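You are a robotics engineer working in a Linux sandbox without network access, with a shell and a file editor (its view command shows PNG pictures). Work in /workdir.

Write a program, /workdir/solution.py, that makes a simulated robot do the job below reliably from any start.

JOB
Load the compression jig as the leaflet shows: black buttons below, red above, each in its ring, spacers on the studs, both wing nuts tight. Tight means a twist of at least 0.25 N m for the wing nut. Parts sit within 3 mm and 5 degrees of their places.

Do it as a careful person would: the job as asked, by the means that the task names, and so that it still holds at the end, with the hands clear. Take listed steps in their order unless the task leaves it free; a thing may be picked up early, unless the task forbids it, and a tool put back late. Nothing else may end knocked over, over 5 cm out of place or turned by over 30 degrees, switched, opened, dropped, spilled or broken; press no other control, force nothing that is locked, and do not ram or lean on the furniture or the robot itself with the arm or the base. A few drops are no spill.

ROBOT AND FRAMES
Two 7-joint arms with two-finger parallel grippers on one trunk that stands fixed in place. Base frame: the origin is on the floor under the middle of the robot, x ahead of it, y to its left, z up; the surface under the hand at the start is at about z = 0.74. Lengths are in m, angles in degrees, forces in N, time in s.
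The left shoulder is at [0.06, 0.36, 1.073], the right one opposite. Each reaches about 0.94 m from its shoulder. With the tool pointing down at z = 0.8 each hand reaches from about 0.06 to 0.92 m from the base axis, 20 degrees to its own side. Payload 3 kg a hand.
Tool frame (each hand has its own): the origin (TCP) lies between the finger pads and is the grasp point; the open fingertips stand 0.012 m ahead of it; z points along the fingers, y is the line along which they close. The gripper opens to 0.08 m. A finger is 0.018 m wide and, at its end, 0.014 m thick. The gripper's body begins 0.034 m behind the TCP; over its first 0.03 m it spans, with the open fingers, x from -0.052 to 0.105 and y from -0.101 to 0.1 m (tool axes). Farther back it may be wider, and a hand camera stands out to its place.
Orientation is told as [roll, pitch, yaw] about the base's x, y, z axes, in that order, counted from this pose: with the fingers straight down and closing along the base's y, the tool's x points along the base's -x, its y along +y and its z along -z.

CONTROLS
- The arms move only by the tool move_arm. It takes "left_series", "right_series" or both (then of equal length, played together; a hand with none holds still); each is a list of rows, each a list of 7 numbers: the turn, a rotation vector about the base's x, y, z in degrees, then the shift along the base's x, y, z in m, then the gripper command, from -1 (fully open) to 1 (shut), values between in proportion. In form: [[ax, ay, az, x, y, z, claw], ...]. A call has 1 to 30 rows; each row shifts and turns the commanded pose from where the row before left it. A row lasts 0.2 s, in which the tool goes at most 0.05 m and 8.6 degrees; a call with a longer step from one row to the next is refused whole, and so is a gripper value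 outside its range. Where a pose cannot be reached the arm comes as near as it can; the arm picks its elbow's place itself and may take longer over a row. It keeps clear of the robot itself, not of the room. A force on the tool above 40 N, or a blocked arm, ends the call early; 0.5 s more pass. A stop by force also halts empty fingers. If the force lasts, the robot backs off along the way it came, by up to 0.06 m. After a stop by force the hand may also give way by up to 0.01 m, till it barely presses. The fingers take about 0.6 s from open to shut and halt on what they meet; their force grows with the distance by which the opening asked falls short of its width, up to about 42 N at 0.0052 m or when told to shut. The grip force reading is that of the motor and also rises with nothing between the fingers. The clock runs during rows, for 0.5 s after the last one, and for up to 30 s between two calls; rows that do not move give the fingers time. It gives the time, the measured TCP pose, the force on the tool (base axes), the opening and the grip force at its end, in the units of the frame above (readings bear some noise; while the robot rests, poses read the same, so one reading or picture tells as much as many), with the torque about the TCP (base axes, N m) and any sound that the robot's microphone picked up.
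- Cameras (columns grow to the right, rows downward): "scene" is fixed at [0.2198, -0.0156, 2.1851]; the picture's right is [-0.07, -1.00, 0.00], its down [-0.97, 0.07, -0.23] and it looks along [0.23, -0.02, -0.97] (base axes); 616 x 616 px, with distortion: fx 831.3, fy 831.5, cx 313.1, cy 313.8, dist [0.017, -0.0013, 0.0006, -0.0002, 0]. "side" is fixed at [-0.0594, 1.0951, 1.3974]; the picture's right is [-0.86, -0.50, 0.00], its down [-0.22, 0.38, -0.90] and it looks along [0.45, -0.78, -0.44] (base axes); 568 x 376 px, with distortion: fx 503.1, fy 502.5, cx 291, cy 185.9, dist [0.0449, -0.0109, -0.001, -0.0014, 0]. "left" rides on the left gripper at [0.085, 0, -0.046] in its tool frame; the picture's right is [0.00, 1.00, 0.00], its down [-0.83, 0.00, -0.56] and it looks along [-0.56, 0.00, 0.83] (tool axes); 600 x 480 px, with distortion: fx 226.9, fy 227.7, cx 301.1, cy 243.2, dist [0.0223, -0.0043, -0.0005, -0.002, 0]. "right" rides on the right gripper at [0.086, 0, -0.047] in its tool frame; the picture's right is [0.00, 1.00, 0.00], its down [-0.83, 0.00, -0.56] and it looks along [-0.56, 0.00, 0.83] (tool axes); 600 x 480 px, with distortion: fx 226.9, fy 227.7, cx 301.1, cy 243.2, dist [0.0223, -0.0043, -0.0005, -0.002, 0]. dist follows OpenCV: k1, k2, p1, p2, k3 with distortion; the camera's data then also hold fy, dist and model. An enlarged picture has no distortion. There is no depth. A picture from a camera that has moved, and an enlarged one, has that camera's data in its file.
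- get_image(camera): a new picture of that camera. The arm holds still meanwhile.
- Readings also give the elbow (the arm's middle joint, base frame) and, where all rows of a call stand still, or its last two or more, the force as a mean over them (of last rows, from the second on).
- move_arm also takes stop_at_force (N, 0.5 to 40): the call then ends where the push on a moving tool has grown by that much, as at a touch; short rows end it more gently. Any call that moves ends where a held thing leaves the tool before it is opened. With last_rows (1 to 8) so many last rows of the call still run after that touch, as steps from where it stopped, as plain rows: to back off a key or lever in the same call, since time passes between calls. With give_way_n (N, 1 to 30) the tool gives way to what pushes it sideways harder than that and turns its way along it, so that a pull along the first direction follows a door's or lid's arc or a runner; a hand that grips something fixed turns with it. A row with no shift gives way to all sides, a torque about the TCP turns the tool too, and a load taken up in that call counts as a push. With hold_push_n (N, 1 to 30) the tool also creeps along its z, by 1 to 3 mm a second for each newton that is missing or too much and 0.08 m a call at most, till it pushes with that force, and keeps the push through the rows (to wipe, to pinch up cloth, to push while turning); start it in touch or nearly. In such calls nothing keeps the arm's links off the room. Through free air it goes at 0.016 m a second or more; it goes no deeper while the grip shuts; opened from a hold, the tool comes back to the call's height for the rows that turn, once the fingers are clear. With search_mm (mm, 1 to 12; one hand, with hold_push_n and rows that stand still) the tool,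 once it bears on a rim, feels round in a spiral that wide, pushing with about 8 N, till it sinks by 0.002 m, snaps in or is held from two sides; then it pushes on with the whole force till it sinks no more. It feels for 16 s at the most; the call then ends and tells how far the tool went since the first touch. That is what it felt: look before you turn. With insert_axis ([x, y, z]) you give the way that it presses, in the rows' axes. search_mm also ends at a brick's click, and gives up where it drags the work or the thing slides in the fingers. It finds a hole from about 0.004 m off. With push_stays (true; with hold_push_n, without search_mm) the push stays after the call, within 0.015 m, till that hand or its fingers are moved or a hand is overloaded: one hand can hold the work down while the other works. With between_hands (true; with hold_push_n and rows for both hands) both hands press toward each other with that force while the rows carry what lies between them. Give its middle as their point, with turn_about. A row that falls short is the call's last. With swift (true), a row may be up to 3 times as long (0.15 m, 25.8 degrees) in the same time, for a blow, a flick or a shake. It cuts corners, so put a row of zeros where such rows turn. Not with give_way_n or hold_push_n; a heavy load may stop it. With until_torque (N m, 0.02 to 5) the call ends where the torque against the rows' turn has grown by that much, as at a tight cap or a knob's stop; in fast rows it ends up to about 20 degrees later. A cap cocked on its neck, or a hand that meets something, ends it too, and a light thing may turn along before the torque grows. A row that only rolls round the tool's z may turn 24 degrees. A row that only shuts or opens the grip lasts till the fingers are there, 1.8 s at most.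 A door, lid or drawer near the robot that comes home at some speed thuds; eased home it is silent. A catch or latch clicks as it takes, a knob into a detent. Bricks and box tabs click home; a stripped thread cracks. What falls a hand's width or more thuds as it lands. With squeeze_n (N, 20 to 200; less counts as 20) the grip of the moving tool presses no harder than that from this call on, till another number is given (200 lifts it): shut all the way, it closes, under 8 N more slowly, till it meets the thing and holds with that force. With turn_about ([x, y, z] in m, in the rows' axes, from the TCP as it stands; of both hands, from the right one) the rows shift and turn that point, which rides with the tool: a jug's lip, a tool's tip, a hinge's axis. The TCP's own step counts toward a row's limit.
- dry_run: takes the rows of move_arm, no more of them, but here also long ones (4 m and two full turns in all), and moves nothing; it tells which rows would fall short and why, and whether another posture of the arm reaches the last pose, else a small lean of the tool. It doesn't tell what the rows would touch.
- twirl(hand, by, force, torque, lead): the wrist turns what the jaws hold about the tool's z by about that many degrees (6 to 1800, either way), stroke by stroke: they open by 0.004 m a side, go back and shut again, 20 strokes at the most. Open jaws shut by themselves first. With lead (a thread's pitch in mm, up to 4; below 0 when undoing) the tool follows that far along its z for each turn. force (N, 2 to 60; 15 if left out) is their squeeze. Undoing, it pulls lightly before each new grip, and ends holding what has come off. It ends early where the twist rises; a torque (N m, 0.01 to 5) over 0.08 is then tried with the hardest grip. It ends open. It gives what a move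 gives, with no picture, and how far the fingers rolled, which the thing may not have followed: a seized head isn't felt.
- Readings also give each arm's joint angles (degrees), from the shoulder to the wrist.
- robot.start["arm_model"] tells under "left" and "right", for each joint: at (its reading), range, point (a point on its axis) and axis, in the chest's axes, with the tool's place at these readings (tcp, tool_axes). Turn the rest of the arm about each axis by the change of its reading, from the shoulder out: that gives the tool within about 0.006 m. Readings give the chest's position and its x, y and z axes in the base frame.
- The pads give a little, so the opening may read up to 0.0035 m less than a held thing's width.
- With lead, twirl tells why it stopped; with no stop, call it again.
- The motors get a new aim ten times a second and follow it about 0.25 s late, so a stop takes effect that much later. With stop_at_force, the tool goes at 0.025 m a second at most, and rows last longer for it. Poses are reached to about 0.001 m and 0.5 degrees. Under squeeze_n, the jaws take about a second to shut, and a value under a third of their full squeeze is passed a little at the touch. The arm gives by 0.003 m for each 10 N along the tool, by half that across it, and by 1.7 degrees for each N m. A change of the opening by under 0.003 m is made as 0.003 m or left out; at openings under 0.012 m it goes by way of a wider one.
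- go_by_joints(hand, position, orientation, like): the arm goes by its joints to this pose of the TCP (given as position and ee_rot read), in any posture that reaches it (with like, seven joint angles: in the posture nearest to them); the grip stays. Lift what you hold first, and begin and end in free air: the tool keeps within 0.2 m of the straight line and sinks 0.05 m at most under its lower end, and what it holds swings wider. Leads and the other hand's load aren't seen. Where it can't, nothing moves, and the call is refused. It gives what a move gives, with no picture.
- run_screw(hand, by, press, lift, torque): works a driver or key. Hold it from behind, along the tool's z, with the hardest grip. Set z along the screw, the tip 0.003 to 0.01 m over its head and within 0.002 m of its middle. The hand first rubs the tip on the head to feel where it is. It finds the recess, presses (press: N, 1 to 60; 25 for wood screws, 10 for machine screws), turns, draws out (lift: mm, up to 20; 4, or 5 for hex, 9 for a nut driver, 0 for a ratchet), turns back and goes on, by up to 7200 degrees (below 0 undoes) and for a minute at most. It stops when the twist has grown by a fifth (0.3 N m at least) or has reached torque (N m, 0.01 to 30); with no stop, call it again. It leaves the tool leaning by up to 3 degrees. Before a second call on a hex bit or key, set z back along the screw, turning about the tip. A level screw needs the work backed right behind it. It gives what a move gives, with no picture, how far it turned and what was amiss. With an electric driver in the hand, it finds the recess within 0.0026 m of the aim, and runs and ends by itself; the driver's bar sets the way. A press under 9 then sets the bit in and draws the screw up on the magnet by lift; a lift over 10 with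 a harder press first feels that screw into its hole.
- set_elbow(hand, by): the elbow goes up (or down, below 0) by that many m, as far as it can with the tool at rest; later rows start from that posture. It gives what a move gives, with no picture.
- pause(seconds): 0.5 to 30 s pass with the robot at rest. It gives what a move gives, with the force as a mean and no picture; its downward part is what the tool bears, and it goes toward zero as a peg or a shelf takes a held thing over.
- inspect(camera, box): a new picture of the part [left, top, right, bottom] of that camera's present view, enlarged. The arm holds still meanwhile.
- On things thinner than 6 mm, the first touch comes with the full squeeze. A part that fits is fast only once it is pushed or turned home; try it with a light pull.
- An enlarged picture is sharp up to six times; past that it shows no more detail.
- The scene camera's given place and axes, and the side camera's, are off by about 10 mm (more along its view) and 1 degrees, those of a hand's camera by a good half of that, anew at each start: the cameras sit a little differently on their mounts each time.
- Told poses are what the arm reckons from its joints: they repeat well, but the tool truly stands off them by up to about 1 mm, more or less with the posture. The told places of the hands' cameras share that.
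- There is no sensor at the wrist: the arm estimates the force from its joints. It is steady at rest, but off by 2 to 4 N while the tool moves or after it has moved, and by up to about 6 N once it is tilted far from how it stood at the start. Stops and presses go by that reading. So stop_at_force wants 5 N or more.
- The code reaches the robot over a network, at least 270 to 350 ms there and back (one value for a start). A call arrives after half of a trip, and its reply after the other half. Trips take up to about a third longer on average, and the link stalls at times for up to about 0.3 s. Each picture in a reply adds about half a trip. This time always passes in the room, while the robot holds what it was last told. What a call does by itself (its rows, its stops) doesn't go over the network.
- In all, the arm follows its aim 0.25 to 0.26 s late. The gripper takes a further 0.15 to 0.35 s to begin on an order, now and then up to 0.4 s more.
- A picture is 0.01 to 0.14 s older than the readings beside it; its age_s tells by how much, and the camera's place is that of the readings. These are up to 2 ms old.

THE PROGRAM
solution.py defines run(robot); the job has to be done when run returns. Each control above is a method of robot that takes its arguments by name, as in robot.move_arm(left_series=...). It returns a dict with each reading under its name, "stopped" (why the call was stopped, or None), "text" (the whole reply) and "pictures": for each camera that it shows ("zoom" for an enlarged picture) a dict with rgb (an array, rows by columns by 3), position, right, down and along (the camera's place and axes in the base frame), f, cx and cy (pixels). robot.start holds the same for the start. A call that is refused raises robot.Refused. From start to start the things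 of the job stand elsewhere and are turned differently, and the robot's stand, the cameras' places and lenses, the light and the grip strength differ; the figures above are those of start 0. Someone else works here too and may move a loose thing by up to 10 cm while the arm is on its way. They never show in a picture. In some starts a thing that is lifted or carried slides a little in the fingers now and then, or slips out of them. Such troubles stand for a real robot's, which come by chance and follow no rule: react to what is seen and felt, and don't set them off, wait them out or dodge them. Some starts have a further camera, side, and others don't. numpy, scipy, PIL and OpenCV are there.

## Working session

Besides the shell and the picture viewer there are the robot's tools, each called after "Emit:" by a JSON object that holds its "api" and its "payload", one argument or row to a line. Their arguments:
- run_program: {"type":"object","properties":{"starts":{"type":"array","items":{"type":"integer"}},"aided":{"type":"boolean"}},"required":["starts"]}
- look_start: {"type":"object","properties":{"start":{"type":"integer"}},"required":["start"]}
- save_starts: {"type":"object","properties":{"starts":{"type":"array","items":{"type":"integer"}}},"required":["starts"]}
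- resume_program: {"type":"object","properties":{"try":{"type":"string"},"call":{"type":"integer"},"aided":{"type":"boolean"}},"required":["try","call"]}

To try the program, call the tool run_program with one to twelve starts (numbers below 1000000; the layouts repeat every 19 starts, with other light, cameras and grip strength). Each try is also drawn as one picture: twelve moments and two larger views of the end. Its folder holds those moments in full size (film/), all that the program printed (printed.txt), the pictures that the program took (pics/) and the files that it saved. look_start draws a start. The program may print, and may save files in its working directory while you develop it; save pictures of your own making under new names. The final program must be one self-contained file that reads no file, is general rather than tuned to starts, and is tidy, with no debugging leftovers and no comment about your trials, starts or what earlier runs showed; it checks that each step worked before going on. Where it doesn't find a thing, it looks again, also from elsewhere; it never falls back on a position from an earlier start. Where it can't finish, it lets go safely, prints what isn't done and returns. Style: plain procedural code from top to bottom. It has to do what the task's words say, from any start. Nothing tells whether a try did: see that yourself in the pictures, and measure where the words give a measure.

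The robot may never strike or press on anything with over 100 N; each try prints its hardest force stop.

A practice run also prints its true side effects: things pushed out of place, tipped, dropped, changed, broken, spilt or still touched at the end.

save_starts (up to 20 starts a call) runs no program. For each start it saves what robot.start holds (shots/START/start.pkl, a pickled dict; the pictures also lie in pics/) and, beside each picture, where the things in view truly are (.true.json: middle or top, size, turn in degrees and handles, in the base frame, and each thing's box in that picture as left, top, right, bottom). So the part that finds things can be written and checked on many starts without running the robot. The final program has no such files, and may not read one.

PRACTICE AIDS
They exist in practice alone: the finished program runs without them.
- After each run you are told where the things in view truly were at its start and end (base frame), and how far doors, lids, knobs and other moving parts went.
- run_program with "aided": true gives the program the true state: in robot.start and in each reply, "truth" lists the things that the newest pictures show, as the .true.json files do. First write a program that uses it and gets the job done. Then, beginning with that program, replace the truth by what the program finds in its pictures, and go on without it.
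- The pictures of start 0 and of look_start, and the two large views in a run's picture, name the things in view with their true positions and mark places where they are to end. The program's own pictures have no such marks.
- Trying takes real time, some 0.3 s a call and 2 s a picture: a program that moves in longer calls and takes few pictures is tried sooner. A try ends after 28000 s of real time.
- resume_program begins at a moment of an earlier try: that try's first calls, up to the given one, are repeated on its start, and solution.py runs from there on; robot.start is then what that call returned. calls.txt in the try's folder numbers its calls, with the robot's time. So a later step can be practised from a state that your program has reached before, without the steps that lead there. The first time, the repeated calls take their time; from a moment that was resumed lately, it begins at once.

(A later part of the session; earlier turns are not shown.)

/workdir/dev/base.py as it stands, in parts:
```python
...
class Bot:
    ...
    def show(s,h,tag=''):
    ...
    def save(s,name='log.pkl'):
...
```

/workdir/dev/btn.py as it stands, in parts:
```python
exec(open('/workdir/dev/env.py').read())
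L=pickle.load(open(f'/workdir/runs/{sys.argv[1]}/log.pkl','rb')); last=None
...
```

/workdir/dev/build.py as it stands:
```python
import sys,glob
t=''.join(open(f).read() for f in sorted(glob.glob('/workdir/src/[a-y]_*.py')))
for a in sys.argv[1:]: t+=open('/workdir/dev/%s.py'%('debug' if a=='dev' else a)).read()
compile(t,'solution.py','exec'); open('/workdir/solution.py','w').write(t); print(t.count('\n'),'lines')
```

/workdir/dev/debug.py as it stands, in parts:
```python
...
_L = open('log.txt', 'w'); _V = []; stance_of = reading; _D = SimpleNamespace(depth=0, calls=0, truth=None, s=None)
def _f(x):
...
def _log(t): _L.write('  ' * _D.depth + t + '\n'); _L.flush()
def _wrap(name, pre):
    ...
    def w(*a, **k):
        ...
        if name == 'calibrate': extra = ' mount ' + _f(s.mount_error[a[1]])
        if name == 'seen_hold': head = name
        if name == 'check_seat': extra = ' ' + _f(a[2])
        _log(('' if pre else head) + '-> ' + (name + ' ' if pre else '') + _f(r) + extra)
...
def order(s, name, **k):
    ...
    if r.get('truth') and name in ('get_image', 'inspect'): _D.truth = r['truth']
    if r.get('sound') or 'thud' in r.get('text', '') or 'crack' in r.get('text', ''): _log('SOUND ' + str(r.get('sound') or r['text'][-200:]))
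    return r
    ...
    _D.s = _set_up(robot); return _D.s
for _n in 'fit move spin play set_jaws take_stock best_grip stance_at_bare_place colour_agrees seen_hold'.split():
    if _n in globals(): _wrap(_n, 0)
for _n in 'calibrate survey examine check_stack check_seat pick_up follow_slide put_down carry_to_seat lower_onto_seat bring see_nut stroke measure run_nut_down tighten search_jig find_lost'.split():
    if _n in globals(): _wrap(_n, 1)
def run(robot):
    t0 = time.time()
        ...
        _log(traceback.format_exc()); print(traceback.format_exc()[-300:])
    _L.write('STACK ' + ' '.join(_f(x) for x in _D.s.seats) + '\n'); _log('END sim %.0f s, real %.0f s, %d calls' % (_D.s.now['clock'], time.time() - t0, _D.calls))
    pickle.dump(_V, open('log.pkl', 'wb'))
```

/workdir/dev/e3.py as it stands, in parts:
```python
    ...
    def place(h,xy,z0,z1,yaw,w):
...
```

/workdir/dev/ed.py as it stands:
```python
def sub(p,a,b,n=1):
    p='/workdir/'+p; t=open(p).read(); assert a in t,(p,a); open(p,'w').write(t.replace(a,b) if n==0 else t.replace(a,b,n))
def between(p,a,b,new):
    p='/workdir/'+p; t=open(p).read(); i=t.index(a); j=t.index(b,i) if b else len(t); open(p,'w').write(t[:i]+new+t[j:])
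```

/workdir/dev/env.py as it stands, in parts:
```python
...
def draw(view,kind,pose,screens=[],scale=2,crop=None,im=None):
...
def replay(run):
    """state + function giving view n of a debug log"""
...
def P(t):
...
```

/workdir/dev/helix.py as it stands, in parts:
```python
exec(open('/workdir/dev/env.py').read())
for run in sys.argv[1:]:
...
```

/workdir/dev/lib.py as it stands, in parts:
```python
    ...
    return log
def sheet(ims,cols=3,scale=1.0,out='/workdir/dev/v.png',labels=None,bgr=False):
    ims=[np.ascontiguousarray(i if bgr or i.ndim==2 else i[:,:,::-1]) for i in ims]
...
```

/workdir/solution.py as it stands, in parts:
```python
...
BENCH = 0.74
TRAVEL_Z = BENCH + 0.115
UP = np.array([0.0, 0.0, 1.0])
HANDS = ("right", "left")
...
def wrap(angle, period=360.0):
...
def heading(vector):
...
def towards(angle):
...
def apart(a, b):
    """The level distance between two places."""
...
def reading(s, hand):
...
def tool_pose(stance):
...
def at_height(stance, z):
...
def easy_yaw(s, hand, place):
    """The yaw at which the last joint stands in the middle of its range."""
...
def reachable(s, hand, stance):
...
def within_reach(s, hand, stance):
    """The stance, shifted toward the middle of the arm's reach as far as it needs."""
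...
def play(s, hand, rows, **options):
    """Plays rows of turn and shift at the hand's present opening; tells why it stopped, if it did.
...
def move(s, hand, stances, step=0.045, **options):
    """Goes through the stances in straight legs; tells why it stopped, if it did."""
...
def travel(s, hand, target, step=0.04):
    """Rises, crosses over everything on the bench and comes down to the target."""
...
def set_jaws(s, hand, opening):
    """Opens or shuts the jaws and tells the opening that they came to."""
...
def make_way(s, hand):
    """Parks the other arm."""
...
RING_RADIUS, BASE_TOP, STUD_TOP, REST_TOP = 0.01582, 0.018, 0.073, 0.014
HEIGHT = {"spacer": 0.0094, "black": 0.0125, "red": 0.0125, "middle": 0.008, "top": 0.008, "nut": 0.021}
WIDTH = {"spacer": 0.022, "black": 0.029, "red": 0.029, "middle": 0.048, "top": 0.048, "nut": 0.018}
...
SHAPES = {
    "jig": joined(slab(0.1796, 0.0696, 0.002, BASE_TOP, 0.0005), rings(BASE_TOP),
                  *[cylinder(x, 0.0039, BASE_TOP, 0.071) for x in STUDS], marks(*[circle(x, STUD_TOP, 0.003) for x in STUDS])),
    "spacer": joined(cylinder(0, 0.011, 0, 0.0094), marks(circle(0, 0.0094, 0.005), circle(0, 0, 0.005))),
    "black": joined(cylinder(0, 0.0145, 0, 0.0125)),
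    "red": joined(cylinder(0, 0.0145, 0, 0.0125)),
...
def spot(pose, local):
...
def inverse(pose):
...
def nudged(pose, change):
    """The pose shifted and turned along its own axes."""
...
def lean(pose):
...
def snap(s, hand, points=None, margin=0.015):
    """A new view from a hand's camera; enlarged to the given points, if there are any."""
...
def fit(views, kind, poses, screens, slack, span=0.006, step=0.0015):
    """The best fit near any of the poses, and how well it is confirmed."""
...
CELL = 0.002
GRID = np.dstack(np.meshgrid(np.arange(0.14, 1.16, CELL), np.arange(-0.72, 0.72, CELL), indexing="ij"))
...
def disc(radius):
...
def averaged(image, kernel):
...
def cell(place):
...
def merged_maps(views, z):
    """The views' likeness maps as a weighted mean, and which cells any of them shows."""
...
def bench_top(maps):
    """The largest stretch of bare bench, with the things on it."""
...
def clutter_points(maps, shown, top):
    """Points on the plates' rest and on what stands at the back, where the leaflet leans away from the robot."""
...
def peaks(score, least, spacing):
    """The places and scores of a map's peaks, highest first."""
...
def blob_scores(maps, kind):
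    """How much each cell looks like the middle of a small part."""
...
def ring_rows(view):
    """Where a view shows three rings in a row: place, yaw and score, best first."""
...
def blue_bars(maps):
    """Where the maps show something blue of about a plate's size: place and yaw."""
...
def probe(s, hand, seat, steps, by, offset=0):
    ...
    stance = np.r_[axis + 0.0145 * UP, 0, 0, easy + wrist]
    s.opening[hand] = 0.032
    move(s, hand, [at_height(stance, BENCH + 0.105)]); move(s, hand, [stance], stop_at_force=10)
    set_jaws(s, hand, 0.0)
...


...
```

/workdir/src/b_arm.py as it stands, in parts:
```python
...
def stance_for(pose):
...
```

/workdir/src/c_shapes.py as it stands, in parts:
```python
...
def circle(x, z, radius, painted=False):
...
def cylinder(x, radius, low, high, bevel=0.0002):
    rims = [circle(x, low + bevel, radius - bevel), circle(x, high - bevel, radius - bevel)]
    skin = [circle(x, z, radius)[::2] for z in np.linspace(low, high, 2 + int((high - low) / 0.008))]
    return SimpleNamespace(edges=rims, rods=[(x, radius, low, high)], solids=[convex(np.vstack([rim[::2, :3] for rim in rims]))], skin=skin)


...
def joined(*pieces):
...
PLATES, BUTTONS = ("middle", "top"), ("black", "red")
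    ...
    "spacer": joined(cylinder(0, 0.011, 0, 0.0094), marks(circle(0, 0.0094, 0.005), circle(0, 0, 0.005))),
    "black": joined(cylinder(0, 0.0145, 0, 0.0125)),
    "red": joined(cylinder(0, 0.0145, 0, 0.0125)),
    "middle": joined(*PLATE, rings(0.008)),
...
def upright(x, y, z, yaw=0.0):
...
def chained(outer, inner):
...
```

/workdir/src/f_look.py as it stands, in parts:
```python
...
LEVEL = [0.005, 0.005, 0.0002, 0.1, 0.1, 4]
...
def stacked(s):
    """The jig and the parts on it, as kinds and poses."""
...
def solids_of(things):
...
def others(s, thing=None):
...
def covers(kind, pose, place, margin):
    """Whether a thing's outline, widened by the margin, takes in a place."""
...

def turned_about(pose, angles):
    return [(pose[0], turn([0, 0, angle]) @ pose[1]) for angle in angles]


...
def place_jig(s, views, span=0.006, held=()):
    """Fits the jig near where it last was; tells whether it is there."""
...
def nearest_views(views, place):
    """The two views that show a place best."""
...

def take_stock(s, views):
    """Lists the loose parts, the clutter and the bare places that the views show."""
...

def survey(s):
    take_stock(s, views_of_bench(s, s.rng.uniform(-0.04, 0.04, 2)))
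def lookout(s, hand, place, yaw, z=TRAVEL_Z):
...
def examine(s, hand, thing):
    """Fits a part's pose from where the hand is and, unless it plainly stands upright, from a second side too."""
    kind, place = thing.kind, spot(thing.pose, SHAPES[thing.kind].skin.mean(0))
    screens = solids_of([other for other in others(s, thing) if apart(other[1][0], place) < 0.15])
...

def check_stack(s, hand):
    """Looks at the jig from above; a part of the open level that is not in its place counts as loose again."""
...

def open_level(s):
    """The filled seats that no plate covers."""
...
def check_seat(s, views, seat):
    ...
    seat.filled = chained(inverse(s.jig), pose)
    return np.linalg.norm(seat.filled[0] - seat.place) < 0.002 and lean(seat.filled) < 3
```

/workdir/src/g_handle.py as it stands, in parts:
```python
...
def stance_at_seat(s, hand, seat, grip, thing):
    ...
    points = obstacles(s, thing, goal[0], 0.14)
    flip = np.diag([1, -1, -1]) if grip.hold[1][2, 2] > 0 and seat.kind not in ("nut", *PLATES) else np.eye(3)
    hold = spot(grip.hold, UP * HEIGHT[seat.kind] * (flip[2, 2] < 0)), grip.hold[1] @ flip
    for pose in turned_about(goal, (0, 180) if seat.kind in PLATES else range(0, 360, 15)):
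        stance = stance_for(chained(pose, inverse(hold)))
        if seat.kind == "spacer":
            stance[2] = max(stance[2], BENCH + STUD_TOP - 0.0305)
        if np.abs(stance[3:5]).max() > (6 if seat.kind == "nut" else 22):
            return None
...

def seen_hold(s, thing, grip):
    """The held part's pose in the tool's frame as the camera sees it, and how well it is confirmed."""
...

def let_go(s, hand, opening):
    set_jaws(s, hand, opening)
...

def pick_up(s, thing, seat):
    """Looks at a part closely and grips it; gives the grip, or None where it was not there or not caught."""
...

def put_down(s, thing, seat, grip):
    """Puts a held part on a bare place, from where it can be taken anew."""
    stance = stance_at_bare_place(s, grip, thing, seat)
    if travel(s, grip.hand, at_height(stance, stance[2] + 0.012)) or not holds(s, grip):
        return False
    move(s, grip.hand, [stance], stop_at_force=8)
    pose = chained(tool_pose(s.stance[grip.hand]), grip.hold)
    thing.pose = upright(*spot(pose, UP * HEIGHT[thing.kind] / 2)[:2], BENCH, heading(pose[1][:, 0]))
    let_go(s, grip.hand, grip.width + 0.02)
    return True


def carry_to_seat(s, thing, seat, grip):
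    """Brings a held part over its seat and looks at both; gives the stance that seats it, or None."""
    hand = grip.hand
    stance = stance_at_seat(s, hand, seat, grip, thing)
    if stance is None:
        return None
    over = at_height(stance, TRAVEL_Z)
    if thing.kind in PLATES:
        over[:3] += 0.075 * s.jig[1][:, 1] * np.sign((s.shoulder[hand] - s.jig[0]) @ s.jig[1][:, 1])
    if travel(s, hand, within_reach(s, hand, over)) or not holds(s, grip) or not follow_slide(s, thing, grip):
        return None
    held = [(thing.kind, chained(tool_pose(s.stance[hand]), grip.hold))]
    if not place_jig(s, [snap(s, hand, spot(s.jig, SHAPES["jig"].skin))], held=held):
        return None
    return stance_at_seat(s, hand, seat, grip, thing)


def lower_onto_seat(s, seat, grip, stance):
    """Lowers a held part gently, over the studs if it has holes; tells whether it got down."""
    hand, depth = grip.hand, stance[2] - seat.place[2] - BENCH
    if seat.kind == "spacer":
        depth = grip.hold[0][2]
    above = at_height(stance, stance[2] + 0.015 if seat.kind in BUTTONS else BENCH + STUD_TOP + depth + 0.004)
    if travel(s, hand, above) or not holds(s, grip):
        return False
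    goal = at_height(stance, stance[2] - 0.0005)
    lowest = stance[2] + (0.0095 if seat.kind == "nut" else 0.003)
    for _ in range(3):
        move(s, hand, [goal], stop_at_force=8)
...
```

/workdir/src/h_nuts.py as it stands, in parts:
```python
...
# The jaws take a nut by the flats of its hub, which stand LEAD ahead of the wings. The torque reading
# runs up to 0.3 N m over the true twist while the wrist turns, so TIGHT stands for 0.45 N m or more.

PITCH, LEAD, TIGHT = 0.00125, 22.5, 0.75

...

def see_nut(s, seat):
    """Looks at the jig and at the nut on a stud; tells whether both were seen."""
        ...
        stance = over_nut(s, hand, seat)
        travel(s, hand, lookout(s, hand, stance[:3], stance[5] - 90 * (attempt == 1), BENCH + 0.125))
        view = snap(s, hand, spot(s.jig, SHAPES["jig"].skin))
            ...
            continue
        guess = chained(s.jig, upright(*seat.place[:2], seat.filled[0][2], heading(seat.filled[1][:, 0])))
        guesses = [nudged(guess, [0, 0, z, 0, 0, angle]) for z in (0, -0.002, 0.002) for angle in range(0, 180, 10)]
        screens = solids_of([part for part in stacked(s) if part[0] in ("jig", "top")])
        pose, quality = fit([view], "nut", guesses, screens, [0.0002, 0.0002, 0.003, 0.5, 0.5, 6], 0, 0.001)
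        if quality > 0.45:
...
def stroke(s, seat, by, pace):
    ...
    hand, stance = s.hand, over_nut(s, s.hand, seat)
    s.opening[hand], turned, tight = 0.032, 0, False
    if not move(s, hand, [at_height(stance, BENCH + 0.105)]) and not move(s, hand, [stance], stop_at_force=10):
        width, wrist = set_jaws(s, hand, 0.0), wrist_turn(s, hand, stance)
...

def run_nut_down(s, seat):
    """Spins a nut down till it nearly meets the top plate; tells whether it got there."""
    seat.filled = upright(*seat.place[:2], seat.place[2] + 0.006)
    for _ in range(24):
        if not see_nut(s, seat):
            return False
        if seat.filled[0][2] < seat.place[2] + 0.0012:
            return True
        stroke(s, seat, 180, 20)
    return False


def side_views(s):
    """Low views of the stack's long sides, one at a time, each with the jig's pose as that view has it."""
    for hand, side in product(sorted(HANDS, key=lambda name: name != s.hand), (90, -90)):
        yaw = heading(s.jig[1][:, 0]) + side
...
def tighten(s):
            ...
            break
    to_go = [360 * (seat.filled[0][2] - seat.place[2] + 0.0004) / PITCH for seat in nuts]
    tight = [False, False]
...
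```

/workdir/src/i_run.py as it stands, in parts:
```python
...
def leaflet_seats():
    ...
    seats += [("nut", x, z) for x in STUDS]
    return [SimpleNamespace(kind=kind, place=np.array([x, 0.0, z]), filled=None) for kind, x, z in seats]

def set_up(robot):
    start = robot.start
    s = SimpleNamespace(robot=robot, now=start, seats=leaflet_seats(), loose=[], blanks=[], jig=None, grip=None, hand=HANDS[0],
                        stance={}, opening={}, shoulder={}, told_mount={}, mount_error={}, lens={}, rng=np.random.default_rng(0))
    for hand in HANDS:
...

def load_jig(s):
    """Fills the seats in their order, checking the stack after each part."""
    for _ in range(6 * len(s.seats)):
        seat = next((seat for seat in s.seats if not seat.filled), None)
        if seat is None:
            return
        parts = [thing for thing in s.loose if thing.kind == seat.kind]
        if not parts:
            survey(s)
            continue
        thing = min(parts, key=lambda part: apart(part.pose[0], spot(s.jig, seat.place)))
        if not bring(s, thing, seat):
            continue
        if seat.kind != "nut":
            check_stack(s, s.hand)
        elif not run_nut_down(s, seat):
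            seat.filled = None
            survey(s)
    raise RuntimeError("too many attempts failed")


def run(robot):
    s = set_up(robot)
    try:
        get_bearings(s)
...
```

```bash
cd /workdir && sed -i "s#p='/workdir/'+p; #p=p if p[0]=='/' else '/workdir/'+p; #" dev/ed.py && python3 - <<'EOF'
import sys; sys.path.insert(0,'/workdir/dev')
from ed import *
sub('src/c_shapes.py','''    rims = [circle(x, low + bevel, radius - bevel), circle(x, high - bevel, radius - bevel)]
''','''    rims = [circle(x, z, radius - 0.0001) for z in (low + bevel, high - bevel)]
''')
sub('src/c_shapes.py','rods=[(x, radius, low, high)]','rods=[(x, radius, low + bevel, high - bevel)]')
sub('src/c_shapes.py','''    "black": joined(cylinder(0, 0.0145, 0, 0.0125)),
    "red": joined(cylinder(0, 0.0145, 0, 0.0125)),''','''    "black": joined(cylinder(0, 0.0145, 0, 0.0125, 0.001)),
    "red": joined(cylinder(0, 0.0145, 0, 0.0125, 0.001)),''')
EOF
grep -E "TELL|spin|Trace|Error" runs/025_start1/log.txt | sed -E 's/ at \[.*\] w/ w/; s/^ +//; s/-0\.0/0/g' | cut -c1-330; grep -m4 "fit" runs/025_start1/log.txt | cut -c1-150; python3 dev/helix.py 025_start1
```

```text
TELL start  lag 88.8 w32.0 F-2,1,0 Mz 0.07 jig-2 -168 z71/60 |  +62 z70/59 B +2-0 +2+1 +1+0 +1-0 +2+0 +1+0
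spin  left [0.5797, 0.0385, 0.8145] 180 10 -> False w16.0 F[-12.5, 7.0, 5.5] M0.04
TELL x+66 by 180 turned 180 False lag 22.5 w32.0 F-1,1,-1 Mz 0.06 jig-2  +12 z70/60 |  +62 z70/59 B +2-0 +2+1 +1+0 +1-0 +2+0 +1+0
spin  left [0.5797, 0.038, 0.8145] 180 10 -> False w16.0 F[-14.2, 9.3, 4.7] M0.03
TELL x+66 by 180 turned 180 False lag 21.5 w32.0 F-1,1,-0 Mz 0.13 jig-2 -169 z70/59 |  +63 z70/59 B +2-0 +2+1 +1-1 +1-1 +2-1 +1-1
spin  left [0.5785, 0.0376, 0.8145] 180 10 -> False w16.0 F[-8.1, 8.5, 4.4] M0.09
TELL x+66 by 180 turned 180 False lag 23.3 w32.0 F0,-0,0 Mz 0.09 jig-1  +11 z69/58 |  +62 z70/59 B +2-1 +2+0 +1-1 +1-1 +2-1 +1-1
spin  left [0.7123, 0.0345, 0.8145] 90 10 -> False w16.0 F[-6.4, 3.4, -0.7] M05
TELL x-66 by 90 turned 90 False lag 21.5 w32.0 F-2,2,1 Mz 0.02 jig-2  +11 z69/58 |  -27 z69/59 B +1-0 +1+1 +0+0 -0-0 +1+0 +0+0
spin  left [0.5798, 0.0373, 0.8145] 90 10 -> False w16.0 F[-6.7, 1.7, 1.3] M0.31
TELL x+66 by 90 turned 90 False lag 25.2 w32.0 F-1,1,-1 Mz 0.05 jig-2  -76 z69/58 |  -27 z69/59 B +1-0 +1+1 +0+0 -0-0 +1+0 +0+0
spin  left [0.7125, 0.0339, 0.8145] 90 10 -> False w16.0 F[-5.9, 0.2, 3.1] M0.18
TELL x-66 by 90 turned 90 False lag 24.4 w32.0 F-2,0,0 Mz 0.10 jig-2  -76 z69/58 | -115 z69/59 B +1-0 +1+1 +0+0 -0-0 +1+0 +0+0
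spin  left [0.5792, 0.0375, 0.8145] 90 10 -> True w16.8 F[-3.8, 3.4, 0.4] M0.16
TELL x+66 by 90 turned 34 True lag 34.0 w31.7 F-0,2,0 Mz 0.07 jig-2  -99 z69/58 | -115 z69/59 B +2-0 +2+1 +1+0 +1-0 +2-1 +0+0
spin  left [0.7116, 0.0337, 0.8145] 90 10 -> True w16.6 F[-0.2, 0.4, 0.6] M0.22
TELL x-66 by 90 turned 72 True lag 32.6 w31.7 F-1,1,-1 Mz 0.00 jig-2 -101 z69/58 | -176 z69/58 B +2-0 +2+1 +1+0 +1-0 +2-1 +1+0
TELL side <-1.0 -2.6 18.0|0.0 0 0> <-35.2 -3.2 18.0|0 0.0 0> <34.4 -3.2 18.0|0 0 0> <-0.6 -0.6 30.4|0.0 0.1 0.3> <-0.4 -5.2 39.5|0 0 0.0> <-35.7 -3.4 38.5|0.0 0.0 0.0> <33.5 -5.1 39.5|0 0 0> <1.3 1.7 49.9|0 0.0 -0.2>
TELL side <-0.1 3.0 18.0|0.0 0.0 0> <-35.7 4.1 19.0|0.0 0.0 0> <34.6 3.0 19.0|0.0 0.0 0.0> <-0.8 0.6 30.5|0.0 0.1 0.9> <-2.4 4.0 39.5|0 0.0 0.0> <-34.9 4.3 39.5|0 0.0 0> <33.9 4.1 38.5|0.0 0.0 0> <0.5 1.7 50.8|0.1 0.0 0.1>
  fit (v2) jig -> (<645.4 35.8 740.1|-0.0 0.0 178.2> 0.806) vs truth [ 1.3 -1.2  0.6] tilt 0 yaw -2.0
    fit (v2) nut -> (<711.8 33.6 798.5|0.0 0.0 -116.4> 0.518) vs truth [ 0.8 -1.4 -1. ] tilt 0 yaw 60.0
    fit (v2) nut -> (<578.8 37.9 800.2|0.0 -0.0 12.5> 0.67) vs truth [ 0.8 -2.1 -0.3] tilt 0 yaw -170.0
    fit (v3) jig -> (<646.1 36.2 740.0|0.0 -0.0 178.0> 0.74) vs truth [ 2.1 -0.8  0.5] tilt 0 yaw -2.0
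025_start1 stud -1 first yaw -168 z 60.27..60.38  turned 653  last yaw -101 z 58.06
025_start1 stud 1 first yaw   62 z 59.11..59.31  turned 238  last yaw -176 z 58.39
```

```bash
cd /workdir && cat > dev/t7.py <<'EOF'
exec(open('/workdir/dev/env.py').read())
s,L,view=replay('025_start1')
v=view(2); jig=P('<645.4 35.8 740.1|-0.0 0.0 178.2>')
im=draw(v,'jig',jig,solids_of(stacked(s)[1:]),scale=2)
for k,p in (('nut',P('<711.8 33.6 798.5|0.0 0.0 -116.4>')),('nut',P('<578.8 37.9 800.2|0.0 -0.0 12.5>'))): im=draw(v,k,p,scale=2,im=im)
for seat in s.seats:
    if seat.kind in BUTTONS: im=draw(v,seat.kind,chained(jig,upright(*seat.place)),solids_of([x for x in stacked(s) if x[0] in PLATES]),scale=2,im=im)
import PIL.Image as I
I.fromarray(im[::-1,::-1][150:800]).save('dev/v.png')
EOF
python3 dev/t7.py
```

```text
(no output)
```

View /workdir/dev/v.png

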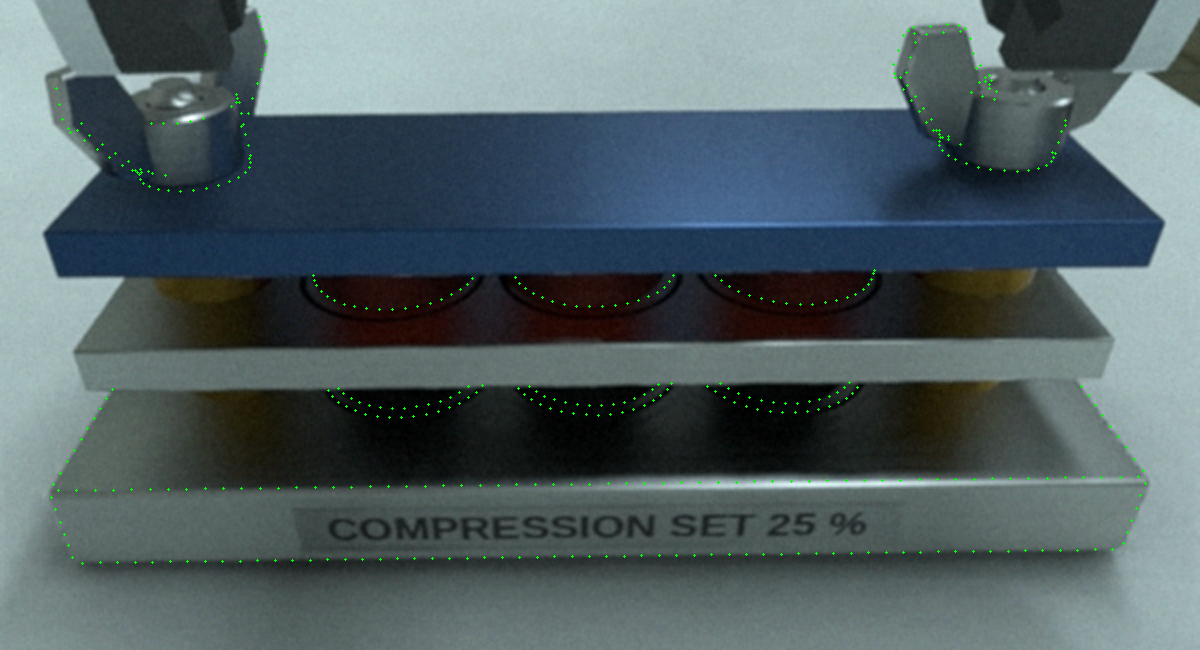

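```bash
cd /workdir && python3 - <<'EOF'
import sys; sys.path.insert(0,'/workdir/dev')
from ed import *
H='src/h_nuts.py'
sub(H,'so TIGHT stands for 0.45 N m or more','so TIGHT stands for 0.5 N m or more')
sub(H,'0.00125, 22.5, 0.75','0.00125, 22.5, 0.8')
between(H,'def side_views','''    to_go = [''','''def gauge_nuts(s, nuts):
    """Measures the nuts' heights in a low view of the stack's long side, where they show best."""
    for hand, side in product(sorted(HANDS, key=lambda name: name != s.hand), (90, -90)):
        yaw = heading(s.jig[1][:, 0]) + side
        stance = np.r_[s.jig[0] - 0.05 * towards(yaw) + 0.105 * UP, 0, -20, yaw]
        if not (reachable(s, hand, stance) and reachable(s, hand, at_height(stance, TRAVEL_Z)) and clearance(stance, 0.0, s.clutter) > 0.01):
            continue
        make_way(s, hand)
        s.opening[hand] = 0.0
        travel(s, hand, stance)
        view = snap(s, hand, spot(s.jig, SHAPES["jig"].skin), 0.01)
        jig, quality = fit([view], "jig", turned_about(s.jig, (0, -3, 3)), solids_of(stacked(s)[1:]), [0.003, 0.003, 0.001, 0.3, 0.3, 2])
        found = [fit([view], "nut", nut_guesses(jig, seat, (0, -0.001, 0.001), (0, -10, 10)), [], ON_STUD, 0, 0.001) for seat in nuts]
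        if min(quality, *[score for _, score in found]) > 0.45:
            for seat, (pose, _) in zip(nuts, found):
                seat.filled = chained(inverse(jig), pose)
            return


def tighten(s):
    """Brings both nuts level onto the plate, then tightens them by turns, so that the plate stays level."""
    nuts = [seat for seat in s.seats if seat.kind == "nut"]
    gauge_nuts(s, nuts)
''')
sub(H,'''        guess = chained(s.jig, upright(*seat.place[:2], seat.filled[0][2], heading(seat.filled[1][:, 0])))
        guesses = [nudged(guess, [0, 0, z, 0, 0, angle]) for z in (0, -0.002, 0.002) for angle in range(0, 180, 10)]
''','')
sub(H,'''fit([view], "nut", guesses, screens, [0.0002, 0.0002, 0.003, 0.5, 0.5, 6], 0, 0.001)''','''fit([view], "nut", nut_guesses(s.jig, seat, (0, -0.002, 0.002), range(0, 180, 10)), screens, ON_STUD, 0, 0.001)''')
sub(H,'''def see_nut(s''','''def nut_guesses(jig, seat, rises, turns):
    z, yaw = seat.filled[0][2], heading(seat.filled[1][:, 0])
    return [chained(jig, upright(*seat.place[:2], z + rise, yaw + angle)) for rise, angle in product(rises, turns)]


def see_nut(s''')
sub(H,'''0.00125, 22.5, 0.8
''','''0.00125, 22.5, 0.8
ON_STUD = [0.0002, 0.0002, 0.003, 0.4, 0.4, 6]
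''')
sub(H,'''        travel(s, hand, lookout(s, hand, stance[:3]''','''        s.opening[hand] = 0.032
        travel(s, hand, lookout(s, hand, stance[:3]''')
sub(H,'''    s.opening[hand], turned, tight = 0.032, 0, False
''','''    turned, tight = 0, False
''')

F='src/f_look.py'
sub(F,'''def turned_about(''','''def middle_of(thing):
    return spot(thing.pose, SHAPES[thing.kind].skin.mean(0))


def lies_on_jig(s, thing):
    return any(covers("jig", s.jig, point, -0.002) for point in spot(thing.pose, SHAPES[thing.kind].skin[::5]))


def turned_about(''')
between(F,'def take_stock','def survey','''def strays(s, views, kind):
    """Sightings of a small part on the jig, away from the filled seats of its kind."""
    local, found = (GRID - s.jig[0][:2]) @ s.jig[1][:2, :2], []
    deck = max([seat.place[2] + HEIGHT[seat.kind] for seat in s.seats if seat.filled and seat.kind in PLATES], default=BASE_TOP)
    for z in {deck} if kind == "nut" else {deck, BASE_TOP}:
        maps, _ = merged_maps(views, BENCH + z + 0.007)
        free = (np.abs(local) < ([0.08, 0.021] if kind == "nut" else [0.1, 0.045])).all(2)
        for seat in s.seats:
            if seat.filled and seat.kind == kind:
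                free &= np.linalg.norm(local - seat.place[:2], axis=2) > WIDTH[kind] / 2 + (0.015 if kind == "nut" else 0.005)
        share = averaged(free * (1 - maps["top"] if kind == "nut" else maps[kind]), disc(WIDTH[kind] / 2 - 0.001))
        found += [(upright(*place, BENCH + z), score) for place, score in peaks(share, 0.45, WIDTH[kind])]
    return found


def sightings(s, views, maps, kind):
    """Poses where the views may show a loose part of a kind, with their scores."""
    if kind in PLATES:
        guesses = blue_bars(maps) if kind == "top" else [row[:2] for view in views for row in ring_rows(view)[:2]]
        found = [fit(nearest_views(views, np.r_[place, BENCH]), kind, [upright(*place, BENCH + z, yaw) for z in (REST_TOP, 0)],
                     [], LEVEL, 0.018, 0.003) for place, yaw in guesses]
    else:
        found = [(upright(*place, BENCH), score) for place, score in peaks(blob_scores(maps, kind), 0.25, WIDTH[kind] * 0.9)]
    blocking = [other for other in others(s) if other[0] == "jig" or kind == "nut"]
    found = [(pose, score) for pose, score in found if not any(covers(*other, pose[0], 0.012 if kind == "nut" else 0.003) for other in blocking)]
    if kind in s.dropped and kind not in PLATES:
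        found += strays(s, nearest_views(views, s.jig[0]), kind)
    return found


def take_stock(s, views):
    """Lists the loose parts, the clutter and the bare places that the views show."""
    if not place_jig(s, nearest_views(views, s.jig[0]), 0.024):
        place_jig(s, nearest_views(views, s.jig[0]), 0.12)
    maps, shown = merged_maps(views, BENCH + 0.008)
    top = bench_top(maps)
    s.clutter = clutter_points(maps, shown, top)
    s.bare = cv2.distanceTransform((top & (maps["bench"] > 0.6)).astype(np.uint8), cv2.DIST_L2, 5) * CELL
    s.loose = []
    for kind in (*PLATES, *BUTTONS, "spacer", "nut"):
        wanted = sum(seat.kind == kind and not seat.filled for seat in s.seats)
        found = sightings(s, views, maps, kind) if wanted else []
        doubt = [0.35 * (not top[cell(pose[0])]) + 0.3 * sum(k == kind and apart(p, pose[0]) < 0.012 for k, p in s.blanks) for pose, _ in found]
        for rank in np.argsort([less - score for less, (_, score) in zip(doubt, found)]):
            pose, score = found[rank]
            listed = any(other.kind == kind and covers(kind, other.pose, pose[0], 0.012 if kind == "nut" else 0.003) for other in s.loose)
            if wanted and score - doubt[rank] > 0.15 and not listed:
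                s.loose.append(SimpleNamespace(kind=kind, pose=pose, tries=0))
                wanted -= 1


''')
sub(F,'kind, place = thing.kind, spot(thing.pose, SHAPES[thing.kind].skin.mean(0))','kind, place = thing.kind, middle_of(thing)')
between(F,'def check_stack','def open_level','''def check_stack(s):
    """Looks at the jig from above; a part of the open level that is not in its place counts as loose again."""
    hand = s.hand
    for swings in ([0], [50, -50], [50, -50]):
        make_way(s, hand)
        across, views = heading(s.jig[1][:, 1]), []
        yaw = min((across, across + 180), key=lambda angle: abs(wrap(angle - easy_yaw(s, hand, s.jig[0]))))
        for swing in swings:
            travel(s, hand, lookout(s, hand, s.jig[0], yaw + swing, TRAVEL_Z + 0.025))
            views.append(snap(s, hand, spot(s.jig, SHAPES["jig"].skin)))
        if place_jig(s, views):
            misses = [seat for seat in open_level(s) if not check_seat(s, views, seat)]
            if not misses or len(views) > 1:
                for seat in misses:
                    s.loose.insert(0, SimpleNamespace(kind=seat.kind, pose=chained(s.jig, seat.filled), tries=0))
                    s.dropped.add(seat.kind)
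                    seat.filled = None
                s.checked = True
                return
        elif len(views) > 1:
            survey(s)
    raise RuntimeError("the jig is not seen any more")


''')
sub(F,'''    return np.linalg.norm(seat.filled[0] - seat.place) < 0.002 and lean(seat.filled) < 3''','''    return sits_well(seat, seat.filled)


def sits_well(seat, pose):
    """Whether a part with this pose on the jig is in its place; a nut may still stand high on its stud."""
    off, limit = pose[0] - seat.place, 0.0016 if seat.kind in BUTTONS else 0.0025
    askew = seat.kind in PLATES and abs(wrap(heading(pose[1][:, 0]), 180)) > 3
    return np.hypot(*off[:2]) < limit and abs(off[2]) < (0.012 if seat.kind == "nut" else 0.0025) and lean(pose) < 5 and not askew''')

G='src/g_handle.py'
sub(G,'''        if seat.kind == "spacer":
            stance[2] = max(stance[2], BENCH + STUD_TOP - 0.0305)
''','''        floor = STUD_TOP - 0.0305 if seat.kind == "spacer" else seat.place[2] + finger_drop(tool_pose(stance)[1]) + 0.0015
        stance[2] = stance[2] if seat.kind in PLATES else max(stance[2], BENCH + floor)
''')
between(G,'def seen_hold','def let_go','')
between(G,'def pick_up','def put_down','''def approach(s, thing, seat):
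    """Looks at a part closely with the hand that is to take it; gives the grip, or None."""
    thing.tries += 1
    if thing.tries > 12:
        raise RuntimeError(f"a part ({thing.kind}) cannot be taken")
    grip = best_grip(s, thing, seat, HANDS)
    hand = s.hand = grip.hand if grip else min(HANDS, key=lambda name: abs(apart(thing.pose[0], s.shoulder[name]) - 0.5))
    make_way(s, hand)
    s.opening[hand] = 0.08
    travel(s, hand, lookout(s, hand, thing.pose[0], grip.stance[5] if grip else easy_yaw(s, hand, thing.pose[0])))
    if not examine(s, hand, thing):
        s.blanks.append((thing.kind, thing.pose[0]))
        survey(s)
        return None
    for empty in s.seats:
        if empty.kind == thing.kind and not empty.filled and sits_well(empty, chained(inverse(s.jig), thing.pose)):
            count_as_seated(s, thing, empty)
            return None
    grip = best_grip(s, thing, seat, HANDS)
    s.hand = grip.hand if grip else hand
    return grip if s.hand == hand else None


def count_as_seated(s, thing, seat):
    s.loose = [other for other in s.loose if other is not thing]
    seat.filled = upright(*seat.place[:2], seat.place[2] + 0.006 * (seat.kind == "nut"))


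def pick_up(s, grip):
    """Goes down on a part and grips it; tells whether the jaws have it."""
    hand = grip.hand
    s.opening[hand] = grip.width + 0.012
    if not travel(s, hand, at_height(grip.stance, grip.stance[2] + 0.025)) and not move(s, hand, [grip.stance], stop_at_force=10):
        set_jaws(s, hand, 0.0)
        if holds(s, grip):
            s.grip = grip
            return True
    let_go(s, hand, grip.width + 0.014)
    return False


def follow_slide(s, thing, grip):
    """Looks at the held part and corrects the hold for how it has slid; tells whether it was seen well.
    A small part counts as tipped only where that explains the picture much better."""
    tool, plate = tool_pose(s.stance[grip.hand]), thing.kind in PLATES
    pose, found = chained(tool, grip.hold), []
    view = snap(s, grip.hand, spot(pose, SHAPES[thing.kind].skin))
    for tilts, give in (([0], 3 if plate else 0.2), ([-18, -12, -6, 6, 12, 18], 3)):
        guesses = [nudged(pose, [0, 0, z, 0, tilt, 0]) for z in np.arange(-0.008, 0.003, 0.001) for tilt in tilts]
        slack = [0.004, 0.001, 0.003, 2, give, 1] if plate else [0.0001, 0.001, 0.003, 0.2, give, 3]
        found.append(fit([view], thing.kind, guesses, [], slack, 0.004 * plate, 0.001))
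    seen, quality = found[int(found[1][1] > found[0][1] + 0.2)]
    if quality > 0.4:
        grip.hold = chained(inverse(tool), seen)
    return quality > 0.4


''')
between(G,'def put_down',None,'''def put_down(s, thing, seat, grip):
    """Puts a held part on a bare place, from where it can be taken anew; tells whether it got there."""
    stance = stance_at_bare_place(s, grip, thing, seat)
    if travel(s, grip.hand, at_height(stance, stance[2] + 0.012)) or not holds(s, grip):
        return False
    move(s, grip.hand, [stance], stop_at_force=8)
    pose = chained(tool_pose(s.stance[grip.hand]), grip.hold)
    thing.pose = upright(*spot(pose, UP * HEIGHT[thing.kind] / 2)[:2], BENCH, heading(pose[1][:, 0]))
    let_go(s, grip.hand, grip.width + 0.02)
    return True


def carry_to_seat(s, thing, seat, grip):
    """Brings a held part to its seat and looks at both; gives the stance that seats it, or None."""
    hand = grip.hand
    stance = stance_at_seat(s, hand, seat, grip, thing)
    if stance is None:
        return None
    over = at_height(stance, TRAVEL_Z)
    if thing.kind in PLATES:
        over[:3] += 0.075 * s.jig[1][:, 1] * np.sign((s.shoulder[hand] - s.jig[0]) @ s.jig[1][:, 1])
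    if travel(s, hand, within_reach(s, hand, over)) or not holds(s, grip) or not follow_slide(s, thing, grip):
        return None
    held = [(thing.kind, chained(tool_pose(s.stance[hand]), grip.hold))]
    if not place_jig(s, [snap(s, hand, spot(s.jig, SHAPES["jig"].skin))], held=held):
        s.checked = False
        return None
    return stance_at_seat(s, hand, seat, grip, thing)


def lower_onto_seat(s, seat, grip, stance):
    """Lowers a held part gently, feeling for the studs if it has holes; tells whether it got down."""
    hand, depth = grip.hand, -spot((np.zeros(3), tool_pose(stance)[1]), grip.hold[0])[2]
    above = at_height(stance, stance[2] + 0.015 if seat.kind in BUTTONS else BENCH + STUD_TOP + depth + 0.005)
    if travel(s, hand, above) or not holds(s, grip):
        return False
    lowest = stance[2] + {"nut": 0.0095, "spacer": 0.008}.get(seat.kind, 0.004)
    for feel in (False, True) if seat.kind in PLATES else (False, True, True):
        if feel:
            play(s, hand, [np.zeros(6)] * 2, hold_push_n=6, search_mm=3)
            stance = np.r_[s.stance[hand][:2], stance[2:]]
        if holds(s, grip):
            move(s, hand, [at_height(stance, stance[2] - 0.0005)], stop_at_force=8)
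        if s.stance[hand][2] < lowest or seat.kind in BUTTONS or not holds(s, grip):
            break
    return holds(s, grip) and s.stance[hand][2] < lowest


def seat_part(s, thing, seat, grip):
    """Puts a held part on its seat; tells whether it got there."""
    for _ in range(3):
        stance = carry_to_seat(s, thing, seat, grip) if holds(s, grip) else None
        if stance is None:
            return False
        if lower_onto_seat(s, seat, grip, stance):
            count_as_seated(s, thing, seat)
            if seat.kind == "nut":
                start_nut(s, grip)
            let_go(s, grip.hand, grip.width + 0.009)
            s.checked = False
            return True
    return False


def bring(s, thing, seat):
    """Takes a part to its seat. One that cannot go there at once, or that lies astray on the jig, goes to a bare place."""
    grip = approach(s, thing, seat)
    if grip is None or not pick_up(s, grip):
        return
    if not lies_on_jig(s, thing) and seat_part(s, thing, seat, grip):
        return
    if not holds(s, grip) or not put_down(s, thing, seat, grip):
        s.dropped.add(thing.kind)
        s.checked = False
        let_go(s, grip.hand, grip.width + 0.009)
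        survey(s)
''')
I='src/i_run.py'
sub(I,'blanks=[], jig=None, grip=None, hand=HANDS[0],\n                        stance={}','blanks=[], dropped=set(), checked=True, jig=None, grip=None,\n                        hand=HANDS[0], stance={}')
sub(I,'filled=None) for','filled=None, run_down=False) for')
between(I,'def load_jig','def run(','''def load_jig(s):
    """Fills the seats in their order. After each part or mishap the jig is cleared of strays and the stack is checked."""
    for _ in range(12 * len(s.seats)):
        empty = [seat for seat in s.seats if not seat.filled]
        astray = [thing for thing in s.loose if lies_on_jig(s, thing)]
        high = [seat for seat in s.seats if seat.kind == "nut" and seat.filled and not seat.run_down]
        if astray:
            thing = max(astray, key=lambda part: (-part.tries // 3, middle_of(part)[2]))
            bring(s, thing, next(seat for seat in empty if seat.kind == thing.kind))
        elif high:
            run_nut_down(s, high[0])
        elif not s.checked:
            check_stack(s)
        elif not empty:
            return
        elif any(thing.kind == empty[0].kind for thing in s.loose):
            parts = [thing for thing in s.loose if thing.kind == empty[0].kind]
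            bring(s, min(parts, key=lambda part: apart(part.pose[0], spot(s.jig, empty[0].place)) + part.tries // 4), empty[0])
        else:
            survey(s)
    raise RuntimeError("too many attempts failed")


''')
between(H,'def run_nut_down','def gauge_nuts','''def run_nut_down(s, seat):
    """Spins a nut down till it nearly meets the top plate. One that is not on its stud counts as dropped."""
    for _ in range(24):
        if not see_nut(s, seat):
            seat.filled = None
            s.dropped.add("nut")
            return survey(s)
        if seat.filled[0][2] < seat.place[2] + 0.0012:
            seat.run_down = s.checked = True
            return None
        stroke(s, seat, 180, 20)
    raise RuntimeError("a wing nut does not run down its stud")


''')
sub('dev/debug.py','take_stock best_grip','take_stock best_grip strays')
sub('dev/debug.py','check_seat pick_up','check_seat approach seat_part gauge_nuts pick_up')
sub('dev/debug.py',"""        if name == 'seen_hold': head = name
""","""        if name == 'follow_slide':
            extra = ' hold ' + _f(a[2].hold); tool = tool_pose(s.stance[a[2].hand]); ts = [t for t in _D.truth or [] if np.linalg.norm(t['centre'] - tool[0]) < 0.03]
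            if ts: extra += ' TRUE %s tilt %s' % (np.round((ts[0]['centre'] - tool[0]) @ tool[1] * 1e3, 1), ts[0]['tilt'])
""")
sub('dev/debug.py',"""    if r.get('sound')""","""    if r.get('stopped') and not re.search('changed by as much|torque grew|it sank', r['stopped']): _log('ODDSTOP @%d t%.0f %s %s' % (_D.calls, r['clock'], r['stopped'][:150], ' '.join(_f(reading(s, h)) for h in HANDS)))
    if r.get('sound')""")
EOF
python3 dev/build.py dev; python3 -m pyflakes solution.py 2>/dev/null | head
```

```text
1434 lines
```

```bash
cd /workdir && python3 - <<'EOF'
import sys; sys.path.insert(0,'/workdir/dev')
from ed import *
sub('src/i_run.py','(-part.tries // 3, middle_of(part)[2])','(-(part.tries // 3), middle_of(part)[2])')
sub('src/g_handle.py','''    flip = np.diag([1, -1, -1]) if grip.hold[1][2, 2] > 0 and seat.kind not in ("nut", *PLATES) else np.eye(3)
    hold = spot(grip.hold, UP * HEIGHT[seat.kind] * (flip[2, 2] < 0)), grip.hold[1] @ flip
''','')
sub('src/g_handle.py','stance_for(chained(pose, inverse(hold)))','stance_for(chained(pose, inverse(grip.hold)))')
sub('src/g_handle.py','-spot((np.zeros(3), tool_pose(stance)[1]), grip.hold[0])[2]','stance[2] - spot(tool_pose(stance), grip.hold[0])[2]')
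sub('dev/debug.py',"""    _L.write('STACK '""","""    try:
        _D.s.robot.get_image(camera='scene'); T = _D.s.robot.get_image(camera='scene').get('truth')
    except Exception: pass
    _L.write('STACK '""")
sub('dev/debug.py',"""    try:
        _D.s.robot.get_image(camera='scene'); T = _D.s.robot.get_image(camera='scene').get('truth')
    except Exception: pass
""","")
EOF
cat > dev/summ.py <<'EOF'
import sys,re,glob
for d in sorted(glob.glob('/workdir/runs/%s_start*'%sys.argv[1]),key=lambda d:int(d.split('start')[-1])):
    try: T=open(d+'/log.txt').read()
    except OSError: print(d,'no log'); continue
    c=lambda p:len(re.findall(p,T,re.M))
    end=re.findall(r'END.*',T); P=open(d+'/printed.txt').read().strip()[-120:] if glob.glob(d+'/printed.txt') else ''
    print(d.split('_')[-1],'bring',c(r'^bring'),'put',c(r'^ *put_down'),'surv',c(r'^ *survey'),'slip',c('left the tool'),'odd',c('ODDSTOP')-c('ODDSTOP.*left the tool'),'srch',c(r'^ *search'),
      'lowF',c('lower_onto_seat False'),'exF',c('examine False'),'pickF',c('pick_up False'),'seatF',c('check_seat False'),'nutF',c('see_nut False'),'str',c(r'^ *stroke'),'|',end[0][4:] if end else 'running','|','OK' if 'is loaded' in P else P.replace('\n',' '))
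EOF
python3 dev/build.py dev
```

```text
1432 lines
```

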